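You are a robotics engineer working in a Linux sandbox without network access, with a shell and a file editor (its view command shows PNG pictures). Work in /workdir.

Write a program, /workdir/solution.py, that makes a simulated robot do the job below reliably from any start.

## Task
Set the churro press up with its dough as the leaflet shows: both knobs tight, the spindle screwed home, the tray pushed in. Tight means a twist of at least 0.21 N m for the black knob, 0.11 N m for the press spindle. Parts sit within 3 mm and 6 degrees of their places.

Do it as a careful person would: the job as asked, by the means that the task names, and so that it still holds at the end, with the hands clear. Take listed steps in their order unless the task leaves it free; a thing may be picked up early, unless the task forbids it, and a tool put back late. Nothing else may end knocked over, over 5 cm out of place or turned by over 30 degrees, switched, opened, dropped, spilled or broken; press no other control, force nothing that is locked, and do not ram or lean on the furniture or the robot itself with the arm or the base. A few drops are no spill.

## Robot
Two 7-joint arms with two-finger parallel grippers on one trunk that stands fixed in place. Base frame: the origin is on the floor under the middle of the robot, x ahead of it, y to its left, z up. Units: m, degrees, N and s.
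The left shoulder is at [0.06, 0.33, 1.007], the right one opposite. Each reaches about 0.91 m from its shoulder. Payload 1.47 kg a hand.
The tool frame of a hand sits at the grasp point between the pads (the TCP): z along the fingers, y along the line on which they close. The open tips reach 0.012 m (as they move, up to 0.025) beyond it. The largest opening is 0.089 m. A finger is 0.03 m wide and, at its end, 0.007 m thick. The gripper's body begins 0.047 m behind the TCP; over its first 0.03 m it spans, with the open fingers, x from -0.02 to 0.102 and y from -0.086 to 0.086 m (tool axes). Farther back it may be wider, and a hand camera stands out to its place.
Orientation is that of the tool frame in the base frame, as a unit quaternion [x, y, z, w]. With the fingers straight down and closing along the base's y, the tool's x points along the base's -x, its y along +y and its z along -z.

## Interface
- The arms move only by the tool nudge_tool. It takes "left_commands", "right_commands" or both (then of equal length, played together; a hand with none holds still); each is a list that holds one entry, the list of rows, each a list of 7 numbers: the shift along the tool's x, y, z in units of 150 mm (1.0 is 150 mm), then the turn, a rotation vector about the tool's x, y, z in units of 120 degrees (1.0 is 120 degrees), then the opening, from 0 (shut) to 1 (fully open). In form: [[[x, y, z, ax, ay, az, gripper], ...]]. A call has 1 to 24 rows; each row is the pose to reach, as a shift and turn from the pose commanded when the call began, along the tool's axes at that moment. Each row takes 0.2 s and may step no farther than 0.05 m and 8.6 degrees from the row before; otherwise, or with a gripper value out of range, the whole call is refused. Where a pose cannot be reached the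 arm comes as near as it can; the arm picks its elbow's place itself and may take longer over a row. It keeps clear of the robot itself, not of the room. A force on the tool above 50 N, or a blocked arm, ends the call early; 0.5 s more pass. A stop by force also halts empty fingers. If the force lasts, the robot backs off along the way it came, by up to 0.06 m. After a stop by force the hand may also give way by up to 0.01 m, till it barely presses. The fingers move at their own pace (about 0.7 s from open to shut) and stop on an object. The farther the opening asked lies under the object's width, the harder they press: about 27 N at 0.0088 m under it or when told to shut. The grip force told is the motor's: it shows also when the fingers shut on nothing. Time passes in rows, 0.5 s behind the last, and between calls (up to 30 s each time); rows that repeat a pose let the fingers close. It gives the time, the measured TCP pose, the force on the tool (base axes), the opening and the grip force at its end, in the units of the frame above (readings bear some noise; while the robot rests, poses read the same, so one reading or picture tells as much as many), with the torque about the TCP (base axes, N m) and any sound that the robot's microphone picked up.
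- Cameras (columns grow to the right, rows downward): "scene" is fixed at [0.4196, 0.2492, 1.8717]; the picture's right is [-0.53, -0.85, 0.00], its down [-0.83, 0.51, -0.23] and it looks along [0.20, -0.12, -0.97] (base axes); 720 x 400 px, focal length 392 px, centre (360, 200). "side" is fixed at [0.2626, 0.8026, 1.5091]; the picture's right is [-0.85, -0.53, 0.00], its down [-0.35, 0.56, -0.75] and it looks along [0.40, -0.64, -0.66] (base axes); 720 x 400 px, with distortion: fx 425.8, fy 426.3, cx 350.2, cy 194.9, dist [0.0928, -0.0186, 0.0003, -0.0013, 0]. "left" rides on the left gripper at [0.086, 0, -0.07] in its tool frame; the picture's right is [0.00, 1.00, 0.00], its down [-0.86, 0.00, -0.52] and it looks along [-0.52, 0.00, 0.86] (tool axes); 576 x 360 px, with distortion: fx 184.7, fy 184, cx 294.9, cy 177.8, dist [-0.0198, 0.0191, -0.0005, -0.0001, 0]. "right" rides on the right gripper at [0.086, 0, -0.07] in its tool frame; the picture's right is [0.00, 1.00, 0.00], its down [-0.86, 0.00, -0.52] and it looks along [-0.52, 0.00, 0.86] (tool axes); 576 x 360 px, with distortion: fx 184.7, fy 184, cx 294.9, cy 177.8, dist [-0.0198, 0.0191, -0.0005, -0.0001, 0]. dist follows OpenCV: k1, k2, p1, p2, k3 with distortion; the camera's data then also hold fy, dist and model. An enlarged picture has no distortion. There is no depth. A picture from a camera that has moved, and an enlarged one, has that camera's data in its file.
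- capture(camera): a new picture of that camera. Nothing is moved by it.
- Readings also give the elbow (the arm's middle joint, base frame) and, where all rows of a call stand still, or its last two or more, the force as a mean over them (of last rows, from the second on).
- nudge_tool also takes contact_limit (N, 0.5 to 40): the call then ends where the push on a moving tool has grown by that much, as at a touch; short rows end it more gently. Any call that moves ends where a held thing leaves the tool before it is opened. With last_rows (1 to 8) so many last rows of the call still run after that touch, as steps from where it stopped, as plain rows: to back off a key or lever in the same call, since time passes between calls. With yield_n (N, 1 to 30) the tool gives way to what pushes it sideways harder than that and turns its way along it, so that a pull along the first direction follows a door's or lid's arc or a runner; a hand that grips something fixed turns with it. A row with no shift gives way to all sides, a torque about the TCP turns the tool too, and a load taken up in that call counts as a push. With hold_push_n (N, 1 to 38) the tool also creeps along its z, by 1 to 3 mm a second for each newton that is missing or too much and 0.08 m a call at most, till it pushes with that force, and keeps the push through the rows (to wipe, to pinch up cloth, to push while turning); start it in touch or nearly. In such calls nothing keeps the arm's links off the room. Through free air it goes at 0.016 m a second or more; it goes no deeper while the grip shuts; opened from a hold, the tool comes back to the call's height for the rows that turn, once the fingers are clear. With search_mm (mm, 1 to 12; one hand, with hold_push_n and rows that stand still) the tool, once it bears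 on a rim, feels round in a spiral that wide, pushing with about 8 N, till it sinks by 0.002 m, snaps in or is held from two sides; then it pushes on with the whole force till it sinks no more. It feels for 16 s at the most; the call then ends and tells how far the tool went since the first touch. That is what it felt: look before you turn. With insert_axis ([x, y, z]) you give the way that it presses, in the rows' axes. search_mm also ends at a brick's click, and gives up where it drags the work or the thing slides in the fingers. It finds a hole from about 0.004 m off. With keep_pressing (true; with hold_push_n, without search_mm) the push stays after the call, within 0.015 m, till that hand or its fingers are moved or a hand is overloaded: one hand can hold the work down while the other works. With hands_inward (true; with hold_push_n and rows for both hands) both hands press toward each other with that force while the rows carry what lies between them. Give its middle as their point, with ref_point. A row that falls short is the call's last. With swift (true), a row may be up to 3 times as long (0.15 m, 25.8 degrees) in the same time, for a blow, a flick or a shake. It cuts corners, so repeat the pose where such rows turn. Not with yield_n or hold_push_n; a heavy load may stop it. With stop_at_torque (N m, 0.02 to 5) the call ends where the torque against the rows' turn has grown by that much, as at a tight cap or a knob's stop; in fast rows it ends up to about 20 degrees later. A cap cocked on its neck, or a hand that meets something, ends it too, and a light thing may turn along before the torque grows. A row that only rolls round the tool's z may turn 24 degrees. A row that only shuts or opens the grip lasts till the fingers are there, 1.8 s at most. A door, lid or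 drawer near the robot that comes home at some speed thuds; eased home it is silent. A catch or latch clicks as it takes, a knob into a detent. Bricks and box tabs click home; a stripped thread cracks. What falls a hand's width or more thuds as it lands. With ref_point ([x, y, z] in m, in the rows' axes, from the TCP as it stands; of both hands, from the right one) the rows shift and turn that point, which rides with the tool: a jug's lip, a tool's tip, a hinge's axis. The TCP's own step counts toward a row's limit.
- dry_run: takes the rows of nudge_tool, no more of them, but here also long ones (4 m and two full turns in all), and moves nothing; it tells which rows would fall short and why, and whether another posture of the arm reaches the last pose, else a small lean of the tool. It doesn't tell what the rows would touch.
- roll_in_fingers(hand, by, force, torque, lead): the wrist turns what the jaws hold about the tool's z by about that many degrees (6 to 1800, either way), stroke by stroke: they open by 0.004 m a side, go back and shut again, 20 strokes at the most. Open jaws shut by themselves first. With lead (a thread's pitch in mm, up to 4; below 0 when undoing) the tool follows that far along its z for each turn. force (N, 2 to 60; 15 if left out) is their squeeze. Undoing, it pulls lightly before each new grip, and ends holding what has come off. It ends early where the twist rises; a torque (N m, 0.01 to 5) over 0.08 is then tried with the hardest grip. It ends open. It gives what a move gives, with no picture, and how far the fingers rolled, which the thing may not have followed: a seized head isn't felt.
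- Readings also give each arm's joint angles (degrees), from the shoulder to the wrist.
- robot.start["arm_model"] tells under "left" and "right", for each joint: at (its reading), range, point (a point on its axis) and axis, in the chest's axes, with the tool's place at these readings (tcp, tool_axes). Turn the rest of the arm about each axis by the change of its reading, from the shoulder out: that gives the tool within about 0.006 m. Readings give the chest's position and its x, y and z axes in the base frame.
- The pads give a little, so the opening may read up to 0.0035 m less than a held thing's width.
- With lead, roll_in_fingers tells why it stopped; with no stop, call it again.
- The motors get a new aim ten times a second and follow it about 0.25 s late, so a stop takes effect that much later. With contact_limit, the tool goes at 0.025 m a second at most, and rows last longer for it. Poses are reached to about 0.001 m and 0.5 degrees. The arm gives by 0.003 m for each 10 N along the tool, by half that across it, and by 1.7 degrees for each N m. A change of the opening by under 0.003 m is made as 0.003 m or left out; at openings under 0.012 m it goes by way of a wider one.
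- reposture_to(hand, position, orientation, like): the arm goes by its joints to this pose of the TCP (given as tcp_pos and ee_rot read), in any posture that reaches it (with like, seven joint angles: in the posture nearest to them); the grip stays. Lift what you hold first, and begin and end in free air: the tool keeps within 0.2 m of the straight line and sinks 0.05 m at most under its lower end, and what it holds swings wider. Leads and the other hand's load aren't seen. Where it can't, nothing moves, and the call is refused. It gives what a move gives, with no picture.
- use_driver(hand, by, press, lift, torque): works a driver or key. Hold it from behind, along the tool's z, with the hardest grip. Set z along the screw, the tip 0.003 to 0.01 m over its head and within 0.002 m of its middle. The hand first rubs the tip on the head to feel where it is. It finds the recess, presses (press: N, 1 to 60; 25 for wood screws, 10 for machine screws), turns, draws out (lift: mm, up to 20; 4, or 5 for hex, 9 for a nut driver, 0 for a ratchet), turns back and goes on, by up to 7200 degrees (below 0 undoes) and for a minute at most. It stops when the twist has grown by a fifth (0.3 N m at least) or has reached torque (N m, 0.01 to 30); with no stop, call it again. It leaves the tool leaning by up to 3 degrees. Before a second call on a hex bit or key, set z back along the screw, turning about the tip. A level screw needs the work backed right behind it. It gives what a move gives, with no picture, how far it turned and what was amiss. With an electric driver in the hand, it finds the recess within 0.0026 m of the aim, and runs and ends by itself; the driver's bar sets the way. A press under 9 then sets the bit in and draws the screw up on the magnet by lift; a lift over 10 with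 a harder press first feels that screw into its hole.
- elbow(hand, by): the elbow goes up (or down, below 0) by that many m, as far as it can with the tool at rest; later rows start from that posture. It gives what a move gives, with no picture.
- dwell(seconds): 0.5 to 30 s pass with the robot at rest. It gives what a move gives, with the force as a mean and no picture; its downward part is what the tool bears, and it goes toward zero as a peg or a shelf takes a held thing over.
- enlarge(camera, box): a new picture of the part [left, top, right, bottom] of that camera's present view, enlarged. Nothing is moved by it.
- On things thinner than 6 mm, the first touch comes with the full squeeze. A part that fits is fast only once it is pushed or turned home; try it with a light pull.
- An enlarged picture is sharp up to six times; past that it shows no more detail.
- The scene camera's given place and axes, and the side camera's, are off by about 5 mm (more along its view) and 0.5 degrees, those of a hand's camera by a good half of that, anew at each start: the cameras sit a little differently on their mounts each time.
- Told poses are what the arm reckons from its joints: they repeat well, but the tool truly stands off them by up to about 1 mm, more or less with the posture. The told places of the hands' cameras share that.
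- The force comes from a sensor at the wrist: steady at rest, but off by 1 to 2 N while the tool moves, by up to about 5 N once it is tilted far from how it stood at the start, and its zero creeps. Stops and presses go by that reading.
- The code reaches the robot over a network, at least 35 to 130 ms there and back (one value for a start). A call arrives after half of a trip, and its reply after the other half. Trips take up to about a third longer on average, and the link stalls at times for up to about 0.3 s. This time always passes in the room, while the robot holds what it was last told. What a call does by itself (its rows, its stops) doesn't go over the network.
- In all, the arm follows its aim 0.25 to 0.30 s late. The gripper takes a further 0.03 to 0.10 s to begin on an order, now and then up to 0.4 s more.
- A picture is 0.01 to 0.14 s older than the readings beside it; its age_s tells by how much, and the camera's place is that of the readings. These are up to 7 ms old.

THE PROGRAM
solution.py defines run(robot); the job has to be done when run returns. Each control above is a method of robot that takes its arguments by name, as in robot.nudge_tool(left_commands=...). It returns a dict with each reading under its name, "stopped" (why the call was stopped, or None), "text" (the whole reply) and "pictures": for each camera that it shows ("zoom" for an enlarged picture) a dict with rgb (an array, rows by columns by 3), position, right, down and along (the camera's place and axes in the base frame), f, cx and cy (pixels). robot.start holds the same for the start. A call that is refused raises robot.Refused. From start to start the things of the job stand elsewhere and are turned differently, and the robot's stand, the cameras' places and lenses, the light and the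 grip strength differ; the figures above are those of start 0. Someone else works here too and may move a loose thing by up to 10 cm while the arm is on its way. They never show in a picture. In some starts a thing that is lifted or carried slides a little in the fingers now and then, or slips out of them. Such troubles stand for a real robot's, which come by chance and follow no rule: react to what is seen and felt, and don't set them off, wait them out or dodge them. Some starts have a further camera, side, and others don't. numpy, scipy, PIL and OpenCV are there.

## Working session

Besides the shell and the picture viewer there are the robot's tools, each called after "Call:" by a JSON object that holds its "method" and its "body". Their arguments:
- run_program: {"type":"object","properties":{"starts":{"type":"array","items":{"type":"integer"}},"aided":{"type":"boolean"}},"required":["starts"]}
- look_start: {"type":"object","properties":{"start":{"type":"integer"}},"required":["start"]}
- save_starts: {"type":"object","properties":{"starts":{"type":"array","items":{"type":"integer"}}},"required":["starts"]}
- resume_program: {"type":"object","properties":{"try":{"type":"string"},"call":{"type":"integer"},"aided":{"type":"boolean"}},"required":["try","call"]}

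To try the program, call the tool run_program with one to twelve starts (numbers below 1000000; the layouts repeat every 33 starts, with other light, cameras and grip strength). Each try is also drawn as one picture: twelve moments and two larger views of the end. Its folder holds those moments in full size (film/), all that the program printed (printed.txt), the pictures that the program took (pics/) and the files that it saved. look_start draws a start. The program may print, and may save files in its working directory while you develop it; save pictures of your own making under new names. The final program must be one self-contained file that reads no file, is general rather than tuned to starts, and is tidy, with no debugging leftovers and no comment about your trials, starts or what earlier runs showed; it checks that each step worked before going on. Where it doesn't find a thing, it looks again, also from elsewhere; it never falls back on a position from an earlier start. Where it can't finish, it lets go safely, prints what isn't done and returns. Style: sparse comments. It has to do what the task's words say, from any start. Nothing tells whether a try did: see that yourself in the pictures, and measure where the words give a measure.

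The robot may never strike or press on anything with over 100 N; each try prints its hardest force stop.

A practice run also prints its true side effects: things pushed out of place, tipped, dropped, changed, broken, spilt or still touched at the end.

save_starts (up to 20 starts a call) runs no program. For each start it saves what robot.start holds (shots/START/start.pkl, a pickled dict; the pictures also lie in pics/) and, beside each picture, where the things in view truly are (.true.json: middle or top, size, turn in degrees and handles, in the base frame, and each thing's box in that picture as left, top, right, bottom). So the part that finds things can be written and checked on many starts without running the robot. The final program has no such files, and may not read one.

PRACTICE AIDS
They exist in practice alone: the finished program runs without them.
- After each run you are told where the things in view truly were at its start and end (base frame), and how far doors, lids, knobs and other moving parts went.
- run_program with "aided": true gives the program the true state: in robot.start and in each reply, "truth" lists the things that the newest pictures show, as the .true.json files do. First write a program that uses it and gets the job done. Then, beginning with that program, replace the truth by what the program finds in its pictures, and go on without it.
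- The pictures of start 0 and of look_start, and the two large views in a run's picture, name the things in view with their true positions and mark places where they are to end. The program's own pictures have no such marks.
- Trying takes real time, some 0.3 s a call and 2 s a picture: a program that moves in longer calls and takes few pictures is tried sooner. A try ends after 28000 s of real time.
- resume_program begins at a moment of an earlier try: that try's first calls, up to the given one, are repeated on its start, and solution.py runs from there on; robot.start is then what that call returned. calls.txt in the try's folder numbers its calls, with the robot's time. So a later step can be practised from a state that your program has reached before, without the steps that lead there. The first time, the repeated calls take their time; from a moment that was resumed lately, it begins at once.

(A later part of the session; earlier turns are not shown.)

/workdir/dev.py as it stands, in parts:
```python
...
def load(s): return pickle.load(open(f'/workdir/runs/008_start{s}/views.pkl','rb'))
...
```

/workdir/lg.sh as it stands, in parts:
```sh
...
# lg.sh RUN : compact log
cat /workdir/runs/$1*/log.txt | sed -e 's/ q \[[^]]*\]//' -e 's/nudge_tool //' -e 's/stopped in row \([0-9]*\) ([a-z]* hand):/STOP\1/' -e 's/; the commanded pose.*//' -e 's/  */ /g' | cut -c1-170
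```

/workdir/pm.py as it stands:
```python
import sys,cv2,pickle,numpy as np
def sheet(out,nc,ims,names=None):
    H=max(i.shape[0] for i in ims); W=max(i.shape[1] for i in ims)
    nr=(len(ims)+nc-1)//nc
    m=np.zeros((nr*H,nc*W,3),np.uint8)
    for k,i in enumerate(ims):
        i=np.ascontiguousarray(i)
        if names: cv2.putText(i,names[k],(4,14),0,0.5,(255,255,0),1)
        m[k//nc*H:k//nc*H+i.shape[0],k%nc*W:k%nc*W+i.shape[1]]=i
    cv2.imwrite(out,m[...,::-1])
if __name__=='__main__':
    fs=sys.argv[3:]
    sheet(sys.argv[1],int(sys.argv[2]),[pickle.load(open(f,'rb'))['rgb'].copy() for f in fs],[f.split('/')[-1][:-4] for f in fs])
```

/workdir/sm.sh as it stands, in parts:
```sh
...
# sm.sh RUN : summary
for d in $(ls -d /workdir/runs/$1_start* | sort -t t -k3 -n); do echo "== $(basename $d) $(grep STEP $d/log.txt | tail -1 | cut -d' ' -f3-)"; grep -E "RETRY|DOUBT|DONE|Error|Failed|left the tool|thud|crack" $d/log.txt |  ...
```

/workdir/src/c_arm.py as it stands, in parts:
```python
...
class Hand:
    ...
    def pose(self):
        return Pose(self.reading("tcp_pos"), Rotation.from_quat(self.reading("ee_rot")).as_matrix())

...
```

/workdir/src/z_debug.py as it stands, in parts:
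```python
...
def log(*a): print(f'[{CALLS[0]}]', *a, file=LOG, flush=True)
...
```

```bash
cd /workdir && for s in 1 2 3 7 9 11; do echo "== $s"; grep -E "TWIST|SCREWED|RETRY|STEP (8|9|10|11|12)" runs/027_start$s/log.txt | awk '/TWIST/{printf "%s:%.2f%s ",$3,$4,($5=="stop"?"s":""); next}{print ""; print substr($0,1,100)}' | cut -c1-1000 | grep -v '^$' | head -12; done
```

```text
== 1
[51] RETRY the seal is not where it was
[288] STEP 8 tighten the left knob 256.1 365.3
2010:-0.02 2026:-0.01 2070:-0.03 2086:-0.03 2129:0.01 2145:-0.01 2165:0.02s 2173:-0.01s 2181:0.04s 2181:0.01s 2182:-0.01s 2183:0.03s 2184:-0.11s 2184:0.07s 2186:-0.18s 2186:-0.12s 2187:0.03s 2188:-0.06s 2189:-0.01s 2189:-0.11s 2190:-0.07s 2194:-0.03s 2195:-0.11s 2196:-0.10s 2197:0.07s 2197:0.00s 2198:-0.03s 2199:0.07s 2200:-0.02s 2200:0.03s 2200:-0.08s 2200:-0.00s 2204:-0.01s 2205:-0.06s 2205:-0.01s 2206:-0.06s 2207:-0.09s 2207:0.07s 2209:-0.00s 2209:-0.00s 2210:0.01s 2211:0.14s 2212:0.18 2214:0.30 2215:0.38 2217:0.23 2218:0.24 2220:0.31 
[660] SCREWED knob [  0.29  62.17 191.73] h21.1 t0.0 0.98 2220
[661] STEP 9 tighten the right knob 918.3 369.4
2014:0.03 2030:0.06 2075:0.06 2091:0.06 2135:0.05 2151:0.08 2158:-0.04s 2158:-0.04s 2159:-0.06s 2161:-0.04s 2167:-0.20s 2167:-0.07s 2178:0.04s 2183:0.01s 2184:-0.01s 2191:0.01s 2192:-0.01s 2192:-0.08s 2193:-0.01s 2194:-0.08s 2194:-0.06s 2195:-0.22s 2195:-0.09s 2196:0.04s 2197:0.08s 2197:-0.10s 2197:-0.13s 2198:-0.11s 2199:-0.12s 2200:-0.09s 2201:-0.15s 2202:-0.04s 2203:-0.09s 2204:-0.00s 2204:-0.16s 2205:-0.04s 2206:0.03s 2206:-0.15s 2207:-0.05s 2208:-0.05s 2208:0.02s 2210:-0.16s 2211:-0.05s 2211:-0.06s 2212:-0.09s 2212:-0.12s 2213:-0.05s 2213:-0.06s 2214:-0.13s 2214:-0.06s 2215:-0.04s 2215:-0.02s 2216:-0.07s 2216:0.09s 2216:-0.14s 2217:-0.10s 2217:-0.04s 2218:0.08s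 2218:-0.12s 2219:-0.09s 2220:-0.10s 2220:-0.16s 2221:-0.14s 2221:-0.12s 2222:-0.09s 2223:-0.05s 2223:-0.06s 2224:0.06s 2224:0.06s 2224:-0.05s 2224:0.05s 2224:0.07s 2225:-0.11s 2226:-0.05s 2226:0.02s 2227:-0.05s 2227:0.03s 2228:0.04s 2228:0.10s 2229:0.03s 2230:-0.01s 2230:0.08s 2230:-0.04s 2231:0.03s 2231:-0.04s 2232:0.00s 2
[1420] SCREWED knob [  0.01 -61.93 186.76] h20.8 t0.0 0.81 2248
[1421] STEP 10 put the spindle in 1905.0 369.4
[1455] STEP 11 screw the spindle home 1942.6 369.4
1326:-0.02 1369:-0.02 1372:-0.01 1415:0.07 1418:0.08 1420:0.09 1423:0.11 1425:0.14 1428:0.15 1430:0.17 1432:0.15 1435:0.35 1437:0.43 
[1573] SCREWED spindle [ -0.6   -0.15 177.73] h-4.7 t0.0 0.99 1437
[1574] STEP 12 push the tray in 2162.3 369.4
== 2
[275] STEP 8 tighten the left knob 229.1 334.6
2008:-0.01 2024:0.04 2068:-0.01 2084:0.02 2128:-0.03 2144:0.01 2166:-0.06s 2167:-0.04s 2177:-0.09s 2177:-0.17s 2179:-0.17s 2179:-0.24s 2184:0.01s 2185:-0.01s 2186:-0.04s 2186:-0.10s 2187:-0.13s 2187:-0.15s 2188:-0.20s 2189:-0.09s 2190:-0.19s 2192:-0.01s 2193:-0.10s 2194:-0.14s 2194:-0.12s 2194:-0.07s 2195:-0.07s 2195:-0.07s 2196:-0.08s 2197:-0.11s 2197:-0.06s 2198:-0.05s 2199:-0.05s 2200:-0.09s 2200:-0.06s 2200:-0.11s 2201:-0.14s 2201:-0.01s 2202:-0.09s 2203:0.08s 2203:-0.01s 2204:-0.04s 2204:-0.04s 2204:0.01s 2204:0.09s 2205:-0.10s 2206:-0.06s 2207:-0.06s 2207:-0.09s 2207:0.11s 2207:-0.01s 2207:0.06s 2208:-0.04s 2208:-0.08s 2208:-0.07s 2208:0.12s 2210:0.22 2212:0.26 2214:0.25 2216:0.28 2218:0.32 2220:0.20 2222:0.20 2224:0.13 2226:0.14 2229:0.08 2230:-0.21s 2231:-0.21s 2232:-0.18s 2233:-0.16s 2233:-0.08s 2234:-0.26s 2235:-0.13s 2236:-0.15s 2237:-0.17s 2237:-0.10s 2238:-0.10s 2238:-0.23s 2240:-0.06s 2241:-0.03s 2242:-0.11s 2242:-0.08s 2243:-0.13s 2243:0.05s 2244:-0.09s 2245:-0.07s 2245:
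[972] RETRY the knob does not follow the fingers
2283:-0.04s 2285:-0.07s 2285:-0.18s 2288:-0.09s 2288:-0.01s 2289:-0.05s 2290:-0.11s 2290:-0.07s 2291:-0.04s 2291:-0.03s 2292:-0.11s 2292:-0.09s 2293:-0.12s 2293:-0.14s 2294:0.07s 2294:-0.04s 2294:0.07s 2295:-0.06s 2295:0.02s 2296:-0.06s 2296:-0.12s 2297:-0.01s 2297:0.04s 2298:-0.02s 2299:-0.03s 2299:-0.06s 2299:-0.01s 2300:-0.04s 2300:0.12s 2302:0.26 2304:0.39 2305:0.25 2307:0.34 
[1183] SCREWED knob [  0.34  61.58 191.98] h22.5 t0.0 0.98 2307
[1184] STEP 9 tighten the right knob 1446.4 338.4
2006:0.03 2022:0.04 2066:0.03 2082:0.05 2126:0.07 2142:0.07 2186:0.03 2190:-0.04s 2191:-0.04s 2193:-0.08s 2196:-0.13s 2197:-0.09s 2197:-0.07s 2197:-0.04s 2198:-0.11s 2198:-0.10s 2199:-0.07s 2203:-0.16s 2204:-0.22s 2205:-0.24s 2206:-0.26s 2207:-0.03s 2207:-0.13s 2209:-0.15s 2210:-0.07s 2211:-0.09s 2213:-0.16s 2214:-0.11s 2216:-0.07s 2217:0.04s 2218:-0.11s 2218:-0.13s 2219:0.02s 2219:0.02s 2220:-0.16s 2221:0.06s 2225:-0.05s 2226:0.14s 2228:0.37 2230:0.25 2232:0.12 2234:0.09 2250:0.10s 2251:-0.05s 2251:0.05s 2252:0.04s 2256:-0.03s 2256:-0.04s 2256:-0.05s 2256:-0.00s 2257:-0.05s 2257:0.01s 2258:-0.05s 2258:-0.01s 2258:-0.06s 2259:-0.04s 2259:-0.02s 2260:-0.03s 2260:-0.05s 2261:-0.03s 2261:0.01s 2261:0.04s 2261:-0.05s 2262:-0.02s 2262:-0.14s 2263:-0.12s 2263:-0.02s 2263:-0.06s 2264:-0.09s 2264:-0.04s 2264:-0.08s 2265:-0.15s 2265:-0.09s 2266:-0.14s 2266:-0.07s 2267:-0.10s 2267:-0.07s 2268:-0.15s 2268:-0.11s 2269:-0.11s 2269:-0.12s 2269:-0.09s 2270:-0.15s 2273:-0.10s 2275:-0.09s 2276:-0.09s 
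[1777] RETRY the knob does not follow the fingers
2276:-0.09s 2278:-0.15s 2278:-0.21s 2279:-0.16s 2279:-0.08s 2280:-0.08s 2281:-0.15s 2281:0.04s 2282:-0.08s 2283:-0.10s 2284:-0.06s 2284:-0.07s 2285:-0.05s 2285:-0.14s 2286:-0.04s 2287:-0.07s 2287:-0.11s 2288:-0.04s 2288:-0.09s 2288:-0.06s 2289:-0.01s 2291:-0.11s 2291:-0.04s 2292:-0.08s 2292:-0.10s 2292:-0.10s 2293:-0.14s 2293:-0.05s 2293:0.00s 2294:-0.07s 2294:-0.04s 2295:-0.07s 2295:-0.10s 2296:-0.07s 2296:0.10s 2296:-0.09s 2297:-0.01s 2297:-0.02s 2298:-0.06s 2298:-0.01s 2298:-0.08s 2299:-0.05s 2299:-0.11s 2300:-0.15s 2300:-0.14s 2301:-0.07s 2302:-0.08s 2302:-0.02s 2303:-0.07s 2303:-0.04s 2303:-0.04s 2304:-0.03s 2304:-0.07s 2305:-0.04s 2305:-0.02s 2305:-0.03s 2305:-0.08s 2306:-0.06s 2306:0.04s 2306:-0.09s 2307:-0.02s 2307:-0.03s 2307:0.00s 2307:0.00s 2307:-0.07s 2307:0.01s 2308:-0.11s 2308:-0.10s 2309:-0.14s 2309:-0.12s 2309:0.04s 2311:-0.06s 2311:-0.07s 2312:-0.02s 2312:-0.02s 2313:-0.04s 2313:-0.03s 2313:-0.08s 2313:-0.11s 2314:-0.05s 2314:-0.05s 2314:-0.07s 2315:-0.04s 2316:-0.06s 
[2369] RETRY the knob does not follow the fingers
2326:-0.03s 2327:-0.07s 2328:-0.20s 2328:-0.05s 2329:-0.11s 2330:-0.14s 2330:-0.17s 2332:-0.10s 2333:-0.10s 2333:-0.05s 2334:-0.07s 2334:-0.10s 2335:-0.00s 2335:-0.04s 2335:-0.08s 2336:-0.02s 2336:-0.01s 2337:-0.04s 2337:-0.03s 2338:0.01s 2338:-0.12s 2339:-0.03s 2339:-0.09s 2340:-0.06s 2340:-0.12s 2340:-0.04s 2341:-0.05s 2341:-0.07s 2341:-0.07s 2342:-0.07s 2342:-0.07s 2343:-0.07s 2343:-0.07s 2344:-0.12s 2344:-0.01s 2345:-0.08s 2345:-0.15s 2346:-0.03s 2346:-0.09s 2346:-0.09s 2347:-0.08s 2347:-0.07s 2348:-0.01s 2348:-0.03s 2348:0.06s 2349:-0.00s 2349:-0.02s 2350:-0.04s 2350:-0.00s 2350:-0.09s 2351:-0.05s 2351:-0.06s 2352:-0.01s 2352:-0.07s 2352:-0.07s 2353:-0.11s 2353:-0.06s 2354:-0.15s 2354:-0.05s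 2354:-0.09s 2355:-0.14s 2355:-0.06s 2356:-0.12s 2356:-0.01s 2357:-0.04s 2357:-0.07s 2358:-0.11s 2358:-0.06s 2359:-0.14s 2359:-0.10s 2360:-0.05s 2360:-0.00s 2360:-0.15s 2361:-0.02s 2361:-0.06s 2361:-0.04s 2362:-0.07s 2362:-0.07s 2363:-0.06s 2363:-0.07s 2364:-0.02s 2364:-0.03s 2364:-0.04s 2365:-
[3903] RETRY the knob does not follow the fingers
== 3
[56] RETRY the left hand did not get there (stopped in row 4 (left hand): the held thing left the to
[71] RETRY the seal is not in the fingers as it was
[309] STEP 8 tighten the left knob 290.6 402.2
2061:0.01 2077:0.00 2121:-0.05 2136:-0.02 2159:-0.07s 2160:-0.07s 2168:-0.18s 2174:0.10s 2175:-0.02s 2175:-0.20s 2176:-0.10s 2177:-0.03s 2177:-0.06s 2180:-0.00s 2180:-0.09s 2181:-0.10s 2181:-0.00s 2183:-0.11s 2185:-0.18s 2186:-0.06s 2186:-0.13s 2186:-0.05s 2187:0.02s 2187:-0.03s 2187:-0.06s 2189:-0.07s 2191:-0.12s 2192:-0.12s 2192:0.11s 2192:-0.03s 2192:-0.07s 2194:-0.03s 2194:0.15s 2196:0.25 2197:0.30 2199:0.32 
[609] SCREWED knob [  0.05  61.98 191.71] h30.5 t0.0 0.96 2199
[610] STEP 9 tighten the right knob 905.1 405.7
2009:-0.05 2025:-0.02 2069:-0.01 2085:-0.03 2129:0.00 2145:-0.02 2161:-0.02s 2162:-0.06s 2168:-0.18s 2169:-0.11s 2175:-0.12s 2176:-0.04s 2177:-0.04s 2177:-0.14s 2178:0.08s 2179:-0.15s 2179:-0.09s 2180:-0.18s 2181:0.00s 2181:-0.04s 2182:-0.14s 2182:0.05s 2183:-0.12s 2184:-0.10s 2184:-0.06s 2185:-0.09s 2186:-0.08s 2188:-0.02s 2189:-0.06s 2189:-0.10s 2190:0.07s 2191:-0.07s 2191:-0.02s 2192:0.04s 2192:-0.10s 2193:-0.21s 2193:0.04s 2195:-0.10s 2196:-0.12s 2196:-0.11s 2200:-0.00s 2200:0.05s 2202:0.00s 2202:-0.01s 2202:0.11s 2202:0.09s 2203:-0.05s 2204:-0.02s 2204:-0.08s 2204:0.06s 2205:-0.06s 2205:0.14s 2206:0.34 2208:0.32 
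[1015] SCREWED knob [ -0.27 -61.85 191.81] h-32.5 t0.0 0.94 2208
[1016] STEP 10 put the spindle in 1528.0 405.7
[1048] STEP 11 screw the spindle home 1563.0 405.7
1322:0.02 1366:0.01 1408:-0.10s 1411:-0.10s 1415:-0.11s 1416:-0.13s 1417:-0.14s 1418:-0.13s 1418:-0.14s 1419:-0.14s 1420:-0.13s 1421:-0.14s 1422:-0.16s 1423:-0.14s 1424:-0.12s 1425:-0.10s 1426:-0.14s 1427:-0.16s 1427:-0.13s 1428:-0.13s 1429:-0.15s 1430:-0.14s 1430:-0.14s 1431:-0.11s 1431:-0.13s 1432:-0.16s 1433:-0.12s 1434:-0.14s 1435:-0.13s 1435:-0.16s 1436:-0.07s 1437:-0.09s 1437:-0.15s 1438:-0.12s 1439:-0.06s 1440:-0.06s 1440:-0.08s 1441:-0.07s 1441:-0.04s 1442:-0.14s 1443:-0.14s 1444:-0.11s 1445:-0.13s 1445:-0.13s 1446:-0.14s 1447:-0.12s 1447:-0.15s 1448:-0.13s 1449:-0.18s 1450:-0.13s 1451:-0.14s 1452:-0.15s 1452:-0.15s 1454:-0.09s 1454:-0.11s 1455:-0.10s 1456:0.55 1457:0.69 
[1437] SCREWED spindle [ -0.64   1.05 177.59] h0.2 t0.0 0.97 1457
== 7
[288] STEP 8 tighten the left knob 234.3 359.8
2062:-0.01 2077:0.03 2121:0.03 2137:0.08 2163:0.04s 2172:-0.05s 2173:-0.01s 2179:-0.16s 2180:0.02s 2181:-0.03s 2186:0.07s 2186:-0.04s 2187:-0.18s 2188:-0.10s 2188:-0.05s 2193:-0.17s 2193:-0.03s 2193:0.01s 2194:-0.02s 2194:0.14s 2196:0.30 2197:0.41 
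[504] SCREWED knob [  0.12  62.01 190.69] h33.1 t0.0 0.94 2197
[505] STEP 9 tighten the right knob 730.4 363.4
2064:0.03 2080:0.11 2124:0.03 2140:0.04 2162:0.04s 2162:0.09s 2170:-0.18s 2170:0.02s 2171:0.10s 2180:0.09s 2180:-0.25s 2181:-0.06s 2182:0.20s 2183:0.35 2185:0.20 2187:0.50 
[683] SCREWED knob [  0.34 -62.1  192.2 ] h-26.9 t0.0 0.87 2187
[684] STEP 10 put the spindle in 1057.5 363.4
[714] STEP 11 screw the spindle home 1090.9 363.4
280:0.06s 1317:-0.00 1361:0.03 1405:-0.03 1417:-0.06s 1422:-0.10s 1424:-0.11s 1425:-0.10s 1427:-0.10s 1428:-0.01s 1428:-0.10s 1428:-0.09s 1430:-0.11s 1431:-0.12s 1431:-0.11s 1432:-0.10s 1433:-0.13s 1434:-0.13s 1435:-0.00s 1435:0.03s 1436:-0.03s 1436:-0.06s 1437:-0.04s 1438:-0.01s 1439:-0.01s 1439:0.00s 1440:0.02s 1440:-0.05s 1440:-0.06s 1441:-0.04s 1442:-0.05s 1443:-0.04s 1443:-0.01s 1444:-0.12s 1445:-0.07s 1446:-0.01s 1446:-0.07s 1446:-0.08s 1447:-0.07s 1448:-0.13s 1448:-0.05s 1449:-0.08s 1450:-0.06s 1451:-0.06s 1451:-0.02s 1452:-0.04s 1452:0.63 1454:0.79 
[1044] SCREWED spindle [ -0.45   0.29 178.13] h5.4 t0.0 0.95 1454
[1045] STEP 12 push the tray in 1549.3 363.4
== 9
[57] RETRY the left hand did not get there (stopped in row 4 (left hand): the held thing left the to
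[313] RETRY the knob does not go into its place
[352] STEP 8 tighten the left knob 250.4 426.0
2053:-0.04 2068:-0.03 2112:-0.04 2128:-0.04 2151:-0.03s 2161:0.01s 2161:0.02s 2162:-0.12s 2170:-0.04s 2170:-0.07s 2171:-0.04s 2171:-0.04s 2173:-0.10s 2174:-0.04s 2175:-0.07s 2176:-0.11s 2176:0.07s 2177:-0.01s 2177:0.05s 2177:-0.03s 2178:-0.07s 2178:0.04s 2178:0.02s 2179:-0.03s 2180:-0.03s 2180:-0.08s 2181:-0.09s 2182:-0.09s 2182:-0.07s 2183:-0.01s 2183:-0.04s 2184:-0.06s 2184:-0.10s 2185:-0.11s 2185:-0.15s 2185:0.05s 2186:-0.05s 2186:-0.06s 2187:-0.03s 2187:-0.08s 2188:-0.03s 2188:-0.12s 2189:-0.02s 2189:-0.08s 2189:-0.06s 2189:-0.01s 2190:-0.11s 2190:-0.06s 2190:-0.08s 2191:-0.04s 2191:-0.07s 2192:-0.09s 2192:-0.01s 2192:-0.12s 2192:-0.04s 2193:0.01s 2193:-0.01s 2194:-0.10s 2194:0.03s 2194:-0.14s 2195:-0.06s 2195:-0.04s 2195:0.08s 2195:0.04s 2196:-0.02s 2196:0.01s 2196:0.01s 2196:-0.05s 2196:-0.05s 2197:-0.02s 2197:-0.01s 2197:-0.08s 2198:-0.08s 2198:-0.05s 2198:-0.04s 2198:-0.02s 2199:-0.03s 2199:-0.04s 2200:-0.10s 2200:0.06s 2200:-0.02s 2200:-0.00s 2201:-0.07s 2202:-0.05s 2202:-0.02
[1824] SCREWED knob [  0.03  61.69 191.09] h5.6 t0.0 0.96 2358
[1825] STEP 9 tighten the right knob 2175.8 429.6
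2054:-0.00 2070:-0.02 2114:0.01 2130:-0.01 2154:-0.04s 2157:-0.07s 2158:-0.07s 2160:-0.06s 2160:-0.10s 2161:-0.02s 2162:-0.08s 2163:-0.10s 2163:-0.03s 2164:-0.15s 2164:-0.17s 2164:-0.14s 2165:-0.05s 2165:-0.06s 2173:-0.09s 2174:-0.22s 2174:-0.18s 2175:-0.24s 2175:-0.21s 2176:-0.20s 2177:-0.17s 2177:-0.14s 2177:-0.08s 2178:-0.09s 2178:-0.17s 2178:-0.23s 2179:-0.18s 2179:-0.15s 2180:-0.11s 2180:-0.15s 2180:-0.15s 2181:-0.21s 2181:-0.17s 2182:-0.20s 2183:-0.17s 2183:-0.05s 2183:-0.11s 2184:-0.18s 2185:-0.13s 2185:-0.09s 2186:-0.17s 2186:-0.13s 2187:-0.20s 2187:-0.05s 2188:-0.14s 2188:-0.10s 2189:-0.20s 2190:-0.02s 2190:-0.15s 2190:-0.22s 2191:-0.12s 2191:-0.14s 2192:-0.05s 2193:-0.14s 2193:-0.07s 2193:-0.12s 2194:-0.13s 2194:-0.07s 2195:0.02s 2195:-0.10s 2196:-0.05s 2196:-0.12s 2197:-0.09s 2197:-0.14s 2198:-0.10s 2198:-0.06s 2199:-0.08s 2199:-0.08s 2200:-0.10s 2200:-0.10s 2200:-0.17s 2201:-0.10s 2201:-0.10s 2201:-0.08s 2202:-0.04s 2202:-0.09s 2203:-0.12s 2203:-0.00s 2203:-0.05s 2204:-0.13
[3655] RETRY the knob does not follow the fingers
2309:-0.15s 2309:-0.04s 2310:-0.06s 2311:-0.13s 2312:-0.09s 2313:-0.07s 2313:-0.15s 2315:-0.10s 2315:-0.03s 2315:-0.09s 2316:-0.08s 2316:-0.13s 2317:-0.04s 2317:-0.04s 2318:-0.07s 2318:-0.10s 2319:-0.12s 2320:-0.14s 2320:-0.11s 2321:-0.08s 2321:-0.11s 2321:-0.09s 2322:-0.06s 2322:-0.03s 2323:-0.16s 2324:-0.03s 2324:-0.01s 2324:-0.12s 2324:-0.00s 2324:0.01s 2325:0.01s 2325:-0.04s 2326:-0.01s 2326:-0.02s 2326:0.03s 2327:-0.06s 2327:-0.06s 2327:-0.01s 2327:-0.04s 2327:-0.09s 2328:0.00s 2329:-0.01s 2329:-0.02s 2329:-0.03s 2329:-0.02s 2330:0.06s 2330:-0.11s 2331:-0.08s 2331:-0.03s 2331:-0.06s 2332:-0.00s 2332:0.01s 2332:0.02s 2332:-0.03s 2332:0.09s 2332:0.04s 2333:0.01s 2333:0.10s 2333:0.01s 2333:-0.07s 2333:-0.06s 2334:-0.01s 2334:0.07s 2334:-0.06s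 2335:-0.06s 2335:-0.13s 2336:-0.05s 2336:-0.08s 2336:0.08s 2337:-0.03s 2337:-0.07s 2338:0.06s 2338:-0.04s 2338:0.03s 2338:-0.01s 2339:0.08s 2339:-0.06s 2339:-0.02s 2340:0.04s 2340:-0.05s 2341:-0.02s 2341:0.00s 2342:0.07s 2342:-0.02s 2342:-0.04s 
[4678] SCREWED knob [  0.22 -62.43 191.16] h3.4 t0.0 0.92 2399
[4679] STEP 10 put the spindle in 5405.3 429.6
[4709] STEP 11 screw the spindle home 5437.5 429.6
== 11
[53] RETRY the left hand did not get there (stopped in row 4 (left hand): the held thing left the to
[62] RETRY the seal is not where it was
[292] STEP 8 tighten the left knob 271.1 373.6
2055:0.05 2071:0.09 2115:0.02 2131:0.03 2152:-0.08s 2160:0.03s 2167:-0.01s 2167:-0.12s 2173:-0.20s 2174:-0.09s 2175:-0.18s 2176:-0.14s 2177:-0.14s 2178:0.01s 2178:-0.01s 2179:-0.02s 2186:-0.16s 2187:0.01s 2187:0.15s 2188:0.31 2190:0.33 
[502] SCREWED knob [  0.53  62.08 190.25] h-1.4 t0.0 0.92 2190
[503] STEP 9 tighten the right knob 766.8 377.4
2005:-0.01 2021:0.01 2064:-0.04 2080:-0.03 2124:0.01 2140:-0.02 2156:-0.03s 2157:0.07s 2162:0.01s 2163:0.02s 2169:0.06s 2178:0.02s 2179:-0.06s 2180:-0.02s 2181:-0.04s 2181:-0.04s 2182:0.03s 2186:-0.14s 2187:0.01s 2187:0.05s 2189:-0.08s 2189:0.08s 2191:-0.04s 2191:0.03s 2192:0.10s 2193:0.10s 2193:-0.06s 2194:0.00s 2195:0.07s 2196:0.00s 2196:0.01s 2198:-0.12s 2199:0.07s 2200:-0.08s 2201:-0.13s 2201:0.23s 2202:0.23 2204:0.36 2205:0.44 
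[818] SCREWED knob [  0.17 -62.04 190.22] h-8.6 t0.0 0.85 2205
[819] STEP 10 put the spindle in 1268.2 377.4
[849] STEP 11 screw the spindle home 1299.6 377.4
1322:-0.05 1366:-0.10 1368:-0.09 1412:-0.03 1430:-0.23s 1432:-0.27s 1433:-0.26s 1434:-0.26s 1435:-0.25s 1436:-0.22s 1437:-0.25s 1437:-0.23s 1438:-0.21s 1439:-0.21s 1440:-0.23s 1440:-0.26s 1441:-0.11s 1442:-0.26s 1442:-0.22s 1443:-0.17s 1444:-0.24s 1445:-0.23s 1445:-0.23s 1446:-0.18s 1447:-0.22s 1447:-0.23s 1448:-0.23s 1449:-0.27s 1449:-0.22s 1450:-0.14s 1451:-0.19s 1451:-0.18s 1452:-0.14s 1452:-0.14s 1453:-0.12s 1453:-0.19s 1454:-0.21s 1454:-0.09s 1454:-0.19s 1455:-0.17s 1455:-0.14s 1456:-0.22s 1457:-0.13s 1458:0.55 1459:0.37 
[1160] SCREWED spindle [  0.3    0.67 177.84] h-15.5 t0.0 0.89 1459
```

```bash
cd /workdir && for s in 10 6 7 11 3 1 4 12 8 5 2 9; do d=runs/027_start$s; echo "$s $(stat -c %y $d/film.png | cut -c12-19) $(stat -c %y $d/log.txt | cut -c12-19) first $(stat -c %y $d/cp_0.pkl | cut -c12-19) cp7 $(stat -c %y $d/cp_7.pkl 2>/dev/null| cut -c12-19) pics $(ls $d/pics | wc -l) $(du -sm $d | cut -f1)MB"; done; ls runs/027_start7/pics | head -20; df -h /workdir | tail -1
```

```text
10 00:00:00 08:12:07 first 08:09:39 cp7  pics 84 46MB
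6 00:00:00 08:16:31 first 08:10:20 cp7  pics 180 92MB
7 00:00:00 09:05:55 first 08:09:51 cp7 08:16:55 pics 258 125MB
11 00:00:00 09:15:01 first 08:09:56 cp7 08:17:09 pics 268 136MB
3 00:00:00 09:33:23 first 08:10:00 cp7 08:17:36 pics 270 132MB
1 00:00:00 09:40:18 first 08:09:50 cp7 08:17:12 pics 264 127MB
4 00:00:00 09:41:47 first 08:09:42 cp7 08:16:44 pics 260 126MB
12 00:00:00 10:09:07 first 08:10:25 cp7 08:18:38 pics 284 143MB
8 00:00:00 10:17:53 first 08:10:17 cp7 08:18:27 pics 276 135MB
5 00:00:00 11:42:17 first 08:09:38 cp7 08:16:41 pics 258 132MB
2 00:00:00 12:27:34 first 08:10:27 cp7 08:16:41 pics 222 111MB
9 00:00:00 12:25:22 first 08:09:57 cp7 08:18:26 pics 298 149MB
000_left.json
000_left.png
000_right.json
000_right.png
000_scene.json
000_scene.png
000_side.json
000_side.png
004_zoom.json
004_zoom.png
007_zoom.json
007_zoom.png
010_zoom.json
010_zoom.png
012_zoom.json
012_zoom.png
014_zoom.json
014_zoom.png
017_zoom.json
017_zoom.png
/dev/vda        252G  3.7G   78G   5% /
```

```bash
cd /workdir && cat > ev.sh <<'E'
#!/bin/bash
# ev.sh RUN_startN from to : compact log lines between calls
awk -v a=$2 -v b=$3 '{n=substr($1,2)+0} n>=a && n<=b' /workdir/runs/$1/log.txt | sed -e 's/ q \[[^]]*\]//' -e 's/ M \[[^]]*\]//' -e 's/nudge_tool //' -e 's/stopped in row \([0-9]*\) ([a-z]* hand):/STOP\1/' -e 's/; the commanded pose.*//' -e 's/TRUTH [a-z]* [a-z]*/T/' -e 's/the force on the tool changed.*//' -e "s/{'contact_limit': \([0-9.]*\)}/cl\1/" -e 's/sight_//' -e 's/, /,/g' -e 's/  */ /g' | awk '$2=="T"{k=substr($0,index($0," T")); if(k in seen)next; seen[k]=1} {print}' | cut -c1-${4:-125}
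E
chmod +x ev.sh; ./ev.sh 027_start3 51 72; echo; ./ev.sh 027_start10 51 56; echo; ./ev.sh 027_start11 49 62
```

```text
[51] T [0.571,0.476,0.742] -78.0 0 [0.74,0.745]
[51] FIT f024_seal loose fit match 0.75 [570.36 474.89 740.32] h-0.0 t0.0 d [-0.55 -0.32 0.1 ]
[52] l [573.9 450.2 780.3] F [0. 0.1 0.5] gap 17.6 0.0 
[53] l [573.1 449.9 770.6] F [-0.1 -0.2 0.4] gap 17.6 0.1 cl5 
[54] FIT f025_seal loose fit match 0.78 [570.02 474.97 740.43] h-0.0 t0.0 d [-0.35 0.08 0.2 ]
[55] l [573.2 450. 770.8] F [ 0.3 -0.2 1. ] gap 5.2 26.7 
[55] T [0.571,0.475,0.743] -77.0 0 [0.74,0.745]
[56] l [572.9 449.3 801.1] F [-0.3 0.1 -0.1] gap 0.0 22.0 STOP4 the held thing left the tool
[56] T [0.571,0.478,0.742] -75.0 0 [0.74,0.745]
[56] RETRY the left hand did not get there (STOP4 the held thing left the tool
[57] l [572.8 449.3 801.1] F [-0.4 0. 0.1] gap 12.8 0.0 
[58] l [572.8 449.4 841. ] F [-0.4 -0.2 0.3] gap 12.8 0.0 
[59] l [ 573. 449.2 1020.5] F [-0.2 0. -0.4] gap 12.8 0.0 
[60] reposture_to l [ 474.7 447.5 1009.9] F [-0.1 0.3 0.3] gap 12.8 0.2 
[62] l [ 475. 447.7 1009.9] F [ 0. 0.2 -0.1] gap 18.0 0.1 
[63] l [ 573.4 451.4 1000. ] F [-0.4 -0.1 0.2] gap 18.0 0.1 
[64] l [573.4 452.8 794.3] F [-0.4 0. 0.3] gap 18.0 0.0 
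[65] FIT f026_seal loose fit match 0.72 [570.21 476.79 740.33] h-0.0 t0.0 d [-0.14 -0.08 0.1 ]
[66] l [573.5 451.9 780.1] F [-0.5 -0.1 0.2] gap 18.0 0.2 
[67] l [573.2 451.2 769.8] F [-0.2 -0.1 0.3] gap 18.0 0.0 cl5 
[68] FIT f027_seal loose fit match 0.79 [570.4 476.86 740.35] h-0.0 t0.0 d [0.19 0.07 0.12]
[69] l [573. 451.4 769.9] F [-0.2 0. 0.7] gap 5.2 26.0 
[69] T [0.567,0.475,0.743] -66.0 0 [0.74,0.745]
[70] l [573.1 451.3 805. ] F [-0.5 0. -0.1] gap 5.2 26.4 
[70] T [0.567,0.475,0.778] -65.0 0 [0.775,0.78]
[71] FIT f028_seal held level match 0.21 [571.27 477.13 776.26] h15.0 t0.2 d [0.77 0.37 0.93]
[71] FIT f029_seal held refine match 0.22 [571.45 477.15 775.33] h15.0 t0.0 d [0.95 0.39 0. ]
[71] RETRY the seal is not in the fingers as it was
[72] l [573.4 451.7 769.8] F [-0.3 -0.3 0.6] gap 5.2 26.5 cl3 STOP11 
[72] T [0.568,0.476,0.743] -65.0 0 [0.74,0.745]

[51] l [682.5 502.6 780.2] F [0.3 0.2 0.9] gap 18.5 0.1 
[51] T [0.679,0.528,0.742] -66.0 0 [0.74,0.745]
[52] l [683.6 502.5 770.2] F [0.3 0.1 0.8] gap 18.5 0.0 cl5 
[53] FIT f025_seal loose fit match 0.81 [677.62 527.72 740.02] h-0.0 t0.0 d [ 0.08 0.48 -0.03]
[54] l [683.7 502.6 770.4] F [0.6 0.2 1.2] gap 5.3 26.4 
[54] T [0.677,0.526,0.743] -62.0 1 [0.74,0.746]
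[55] l [683. 502.7 805. ] F [0.2 0.4 0.9] gap 5.3 26.3 
[55] T [0.676,0.526,0.777] -61.0 1 [0.774,0.78]
[56] FIT f026_seal held level match 0.18 [676.43 527.46 770.21] h20.1 t0.3 d [-0.39 -0.32 -4.43]
[56] RETRY the seal is not in the fingers as it was

[49] l [604.6 505. 779.9] F [-0.3 0.1 0.5] gap 18.3 0.1 
[49] T [0.616,0.482,0.742] -99.0 0 [0.74,0.745]
[50] l [604.8 505.1 770.5] F [0.2 0.3 0.9] gap 18.3 0.0 cl5 
[51] FIT f025_seal loose fit match 0.89 [614.23 482.23 739.94] h-0.0 t0.0 d [ 0.04 0.27 -0.04]
[52] l [604.6 505.6 771.7] F [-0.6 0.5 3.5] gap 4.3 25.0 
[52] T [0.613,0.482,0.742] -103.0 0 [0.74,0.745]
[53] l [604.8 505.8 799.5] F [0.1 0.2 0.5] gap 0.0 20.4 STOP4 the held thing left the tool
[53] T [0.615,0.478,0.742] -100.0 0 [0.74,0.745]
[53] RETRY the left hand did not get there (STOP4 the held thing left the tool
[54] l [604.9 505.9 799.5] F [0.1 0.1 0.3] gap 12.9 0.0 
[55] l [604.9 505.6 839.3] F [-0.1 0.1 0.5] gap 12.9 0.1 
[56] l [ 604.4 506.1 1020.5] F [-0.1 0.1 0.8] gap 12.9 0.1 
[57] reposture_to l [ 517.7 456.2 1009.3] F [-0.1 -0.2 0.6] gap 12.9 0.0 
[59] l [ 518.1 456.1 1010.4] F [0. 0.3 0.3] gap 17.9 0.0 
[60] l [604.7 502.1 998.8] F [-0.3 -0.1 1.4] gap 17.9 0.2 
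[61] l [603.7 501.4 794.7] F [-0.1 0. 0.8] gap 17.9 0.0 
[61] T [0.671,0.473,0.742] -91.0 0 [0.74,0.745]
[62] FIT f026_seal loose fit match 0.10 [620.97 464.06 739.98] h-0.0 t0.0 d [ 6.76 -14.2 0. ]
[62] RETRY the seal is not where it was
```

```bash
cd /workdir && cat > fm2.py <<'E'
import sys,glob,cv2
from pm import sheet
fs=[]
for p in sys.argv[2:]:
    r,n=p.split(':'); a,b=r.split('_'); fs+=sorted(glob.glob(f'/workdir/runs/{a}_start{b}/{n}*.jpg'))
sheet('/tmp/m.png',int(sys.argv[1]),[cv2.resize(cv2.imread(f)[...,::-1],(432,270),interpolation=cv2.INTER_AREA) for f in fs],[f.split('start')[-1][:-4] for f in fs])
E
python3 fm2.py 3 027_3:f027 027_3:f028 027_10:f025 027_10:f026 027_11:f025 027_7:f027; for s in 1 2 3 4 5 6 7 8 9 10 11 12; do echo "== $s"; grep "FIT.*seal" runs/027_start$s/log.txt | awk '{printf "%s/%s:%s ", substr($4,7,2),substr($5,1,1),$7} END{print ""}'; done
```

```text
== 1
lo/f:0.11 lo/f:0.79 lo/f:0.88 he/l:0.93 he/r:0.89 he/l:0.83 he/r:0.80 he/l:0.86 he/r:0.76 fi/l:0.88 
== 2
lo/f:0.73 lo/f:0.77 he/l:0.76 he/r:0.85 he/l:0.88 he/r:0.89 he/l:0.84 he/r:0.82 fi/l:0.91 
== 3
lo/f:0.75 lo/f:0.78 lo/f:0.72 lo/f:0.79 he/l:0.21 he/r:0.22 lo/f:0.74 lo/f:0.77 he/l:0.79 he/r:0.86 he/l:0.87 he/r:0.87 he/l:0.88 he/r:0.81 fi/l:0.90 
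== 4
lo/f:0.84 lo/f:0.79 he/l:0.93 he/r:0.83 he/l:0.72 he/l:0.67 he/r:0.65 fi/l:0.92 
== 5
lo/f:0.83 lo/f:0.83 he/l:0.95 he/r:0.87 he/l:0.88 he/r:0.86 he/l:0.85 he/r:0.71 fi/l:0.86 
== 6
lo/f:0.76 lo/f:0.83 he/l:0.81 he/r:0.90 he/l:0.83 he/r:0.81 he/l:0.84 he/r:0.84 fi/l:0.92 
== 7
lo/f:0.86 lo/f:0.89 he/l:1.00 he/r:1.00 he/l:0.81 he/r:0.73 he/l:0.89 he/r:0.73 fi/l:0.92 
== 8
lo/f:0.79 lo/f:0.85 he/l:0.93 he/r:0.89 he/l:0.85 he/r:0.76 he/l:0.85 he/r:0.80 fi/l:0.95 
== 9
lo/f:0.78 lo/f:0.82 lo/f:0.83 lo/f:0.86 he/l:0.95 he/r:0.95 he/l:0.81 he/r:0.85 he/l:0.84 he/r:0.80 fi/l:0.90 
== 10
lo/f:0.84 lo/f:0.81 he/l:0.18 lo/f:0.79 lo/f:0.85 he/l:0.85 he/r:0.95 he/l:0.94 he/r:0.89 he/l:0.90 he/r:0.68 fi/l:0.90 
== 11
lo/f:0.88 lo/f:0.89 lo/f:0.10 lo/f:0.88 lo/f:0.85 he/l:0.91 he/r:0.98 he/l:0.83 he/r:0.84 he/l:0.84 he/r:0.84 fi/l:0.97 
== 12
lo/f:0.80 lo/f:0.83 he/l:0.86 he/r:0.81 he/l:0.85 he/r:0.75 he/l:0.85 he/r:0.74 fi/l:0.93 
```

View /tmp/m.png

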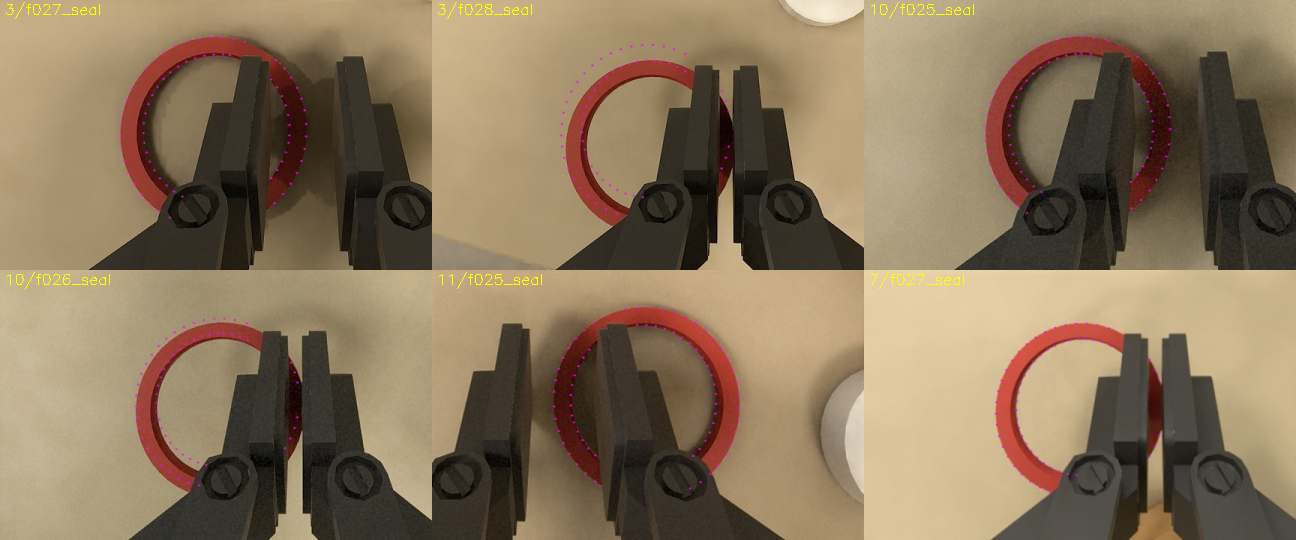

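```bash
cd /workdir && python3 - <<'E'
import re,pickle,numpy as np
for s in range(1,13):
    L=open(f'runs/027_start{s}/log.txt').read().split('STEP 1 ')[1].split('STEP 2')[0].split('\n')
    cp=pickle.load(open(f'runs/027_start{s}/cp_0.pkl','rb')); z=cp['hands'][0][1][0][2]
    out=[]
    for i,l in enumerate(L):
        if 'FIT' in l and 'sight_loose' in l:
            N=[x for x in L[i+1:i+8] if 'nudge' in x]
            for k,x in enumerate(N[:2]):
                g=float(re.search(r'gap (\S+)',x)[1])
                if g<8 and k+1<len(N):
                    p=[float(a) for a in re.search(r' l \[(.*?)\]',x)[1].split()]; F=re.search(r'F \[(.*?)\]',x)[1].split()[2]
                    out.append((p[2],F,g,'LOST' if 'left the' in N[k+1] else 'ok')); break
    print(s,round(z*1000,1),out)
E
./ev.sh 027_start4 1563 1567; echo;  ./ev.sh 027_start10 101 107; echo; ./ev.sh 027_start6 231 244
```

```text
1 740.0 [(770.0, '-0.1', 5.1, 'ok')]
2 740.1 [(770.6, '0.', 4.9, 'ok')]
3 740.2 [(770.8, '1.', 5.2, 'LOST'), (769.9, '0.7', 5.2, 'ok'), (770.0, '0.', 4.9, 'ok')]
4 739.7 [(770.3, '0.1', 4.8, 'ok')]
5 738.9 [(769.3, '0.1', 5.3, 'ok')]
6 740.2 [(770.7, '0.9', 5.0, 'ok')]
7 740.1 [(770.3, '-0.4', 5.2, 'ok')]
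8 740.2 [(770.6, '-0.3', 5.2, 'ok')]
9 739.9 [(770.8, '0.9', 4.8, 'LOST'), (769.8, '0.5', 5.3, 'ok')]
10 740.1 [(770.4, '1.2', 5.3, 'ok'), (769.9, '0.9', 5.3, 'ok')]
11 740.0 [(771.7, '3.5', 4.3, 'LOST'), (769.8, '0.7', 5.1, 'ok')]
12 739.7 [(769.4, '-0.1', 5.1, 'ok')]
[1563] l [738.8 389.4 880.2] F [-0.2 0.5 -1.3] gap 62.4 0.0 
[1563] T [0.737,0.39,0.796] -102.0 0 [0.744,0.848]
[1564] l [738.9 389.1 849.7] F [-0.1 0.4 -1.3] gap 62.4 0.1 cl5 
[1565] FIT f115_spindle loose fit match 0.97 [737.43 389. 742.98] h10.1 t0.0 d [ 0.03 -0.04 -0.75]
[1566] l [738.8 388.9 850. ] F [-0.5 0.2 -1.2] gap 47.6 27.9 
[1566] T [0.737,0.389,0.796] -102.0 0 [0.744,0.848]
[1567] l [738.7 389. 884.1] F [-0.2 0.5 -1.5] gap 0.0 21.9 STOP5 the held thing left the tool
[1567] T [0.736,0.391,0.796] -108.0 1 [0.743,0.849]
[1567] RETRY the left hand did not get there (STOP5 the held thing left the tool

[101] l [564.2 305.3 839. ] F [0.5 0.3 0.6] gap 66.0 0.1 cl5 
[101] T [0.568,0.306,0.79] -75.0 0 [0.74,0.84]
[102] FIT f040_barrel loose fit match 0.99 [567.35 305.22 740.19] h-0.0 t0.0 d [-0.06 -0.42 0.13]
[103] l [564.3 305.6 839.2] F [0.5 0.6 0.8] gap 50.9 27.4 
[103] T [0.568,0.305,0.79] -75.0 0 [0.74,0.84]
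[104] l [564.1 305.9 874. ] F [ 0.5 0.3 -1.2] gap 50.9 28.5 
[104] T [0.568,0.305,0.825] -75.0 0 [0.775,0.875]
[105] FIT f041_barrel held level match 0.98 [567.08 304.47 775.25] h-4.9 t0.1 d [-0.07 -1.04 0.4 ]
[105] FIT f042_barrel held refine match 0.95 [567.04 304.57 774.85] h-4.9 t0.0 d [-0.11 -0.95 0. ]
[106] l [564.4 306.1 967. ] F [0.5 0. 1. ] gap 0.0 19.6 STOP4 the held thing left the tool
[106] T [0.537,0.211,0.766] -21.0 90 [0.73,0.801]
[106] RETRY the left hand did not get there (STOP4 the held thing left the tool
[107] l [564.9 306. 966.8] F [0.3 0. 0.9] gap 60.0 0.1 

[231] T [0.571,-0.103,0.751] -79.0 0 [0.74,0.763]
[231] T [0.579,-0.177,0.751] -85.0 0 [0.74,0.763]
[231] FIT f092_knob loose fit match 0.81 [ 580.54 -176.17 740.2 ] h5.6 t0.0 d [0.39 0.34 0.28]
[232] r [ 573.3 -176.5 770. ] F [-1.1 -0.5 0.7] gap 29.9 27.6 
[232] T [0.579,-0.176,0.752] -84.0 0 [0.74,0.763]
[233] r [ 572.7 -177. 804.6] F [-0.9 -0.5 0.2] gap 29.9 27.6 
[233] T [0.578,-0.177,0.786] -84.0 0 [0.774,0.798]
[234] FIT f093_knob held level match 1.00 [ 579.65 -175.67 776.22] h5.7 t0.0 d [-0.29 1.01 1.69]
[234] FIT f094_knob held refine match 0.65 [ 579.64 -175.94 774.52] h5.6 t0.0 d [-0.3 0.74 0. ]
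[235] r [ 572.9 -176.5 999.5] F [-0.8 -0.1 0.4] gap 0.0 22.5 STOP9 the held thing left the tool
[235] T [0.614,-0.179,0.767] -88.0 166 [0.752,0.782]
[235] RETRY the right hand did not get there (STOP9 the held thing left the tool
[236] r [ 573. -176.9 999.7] F [-0.8 -0.2 0.3] gap 38.2 0.1 
[236] T [0.648,-0.187,0.751] -91.0 180 [0.74,0.763]
[237] r [ 573. -176. 1039.8] F [-0.8 -0.2 0.5] gap 38.2 0.1 
[238] reposture_to r [ 484.1 -204.6 1009.8] F [-0.5 -0.3 0.5] gap 38.2 0.2 
[240] r [ 484. -204.7 1009.9] F [-0.7 -0.4 0.3] gap 43.9 0.1 
[241] r [ 638.6 -186.7 999.8] F [-1.1 0. 0.6] gap 43.9 0.1 
[242] r [ 637.4 -186.5 810. ] F [-0.6 -0.3 0.9] gap 43.9 0.0 
[243] FIT f095_knob loose fit match 0.42 [ 649.34 -185.32 739.86] h-1.1 t0.0 d [ 4.2 1.19 -0.07]
[243] RETRY the knob is not where it was
[244] r [ 637.4 -186.6 1019.3] F [-1. -0.2 0.7] gap 43.9 0.2 
```

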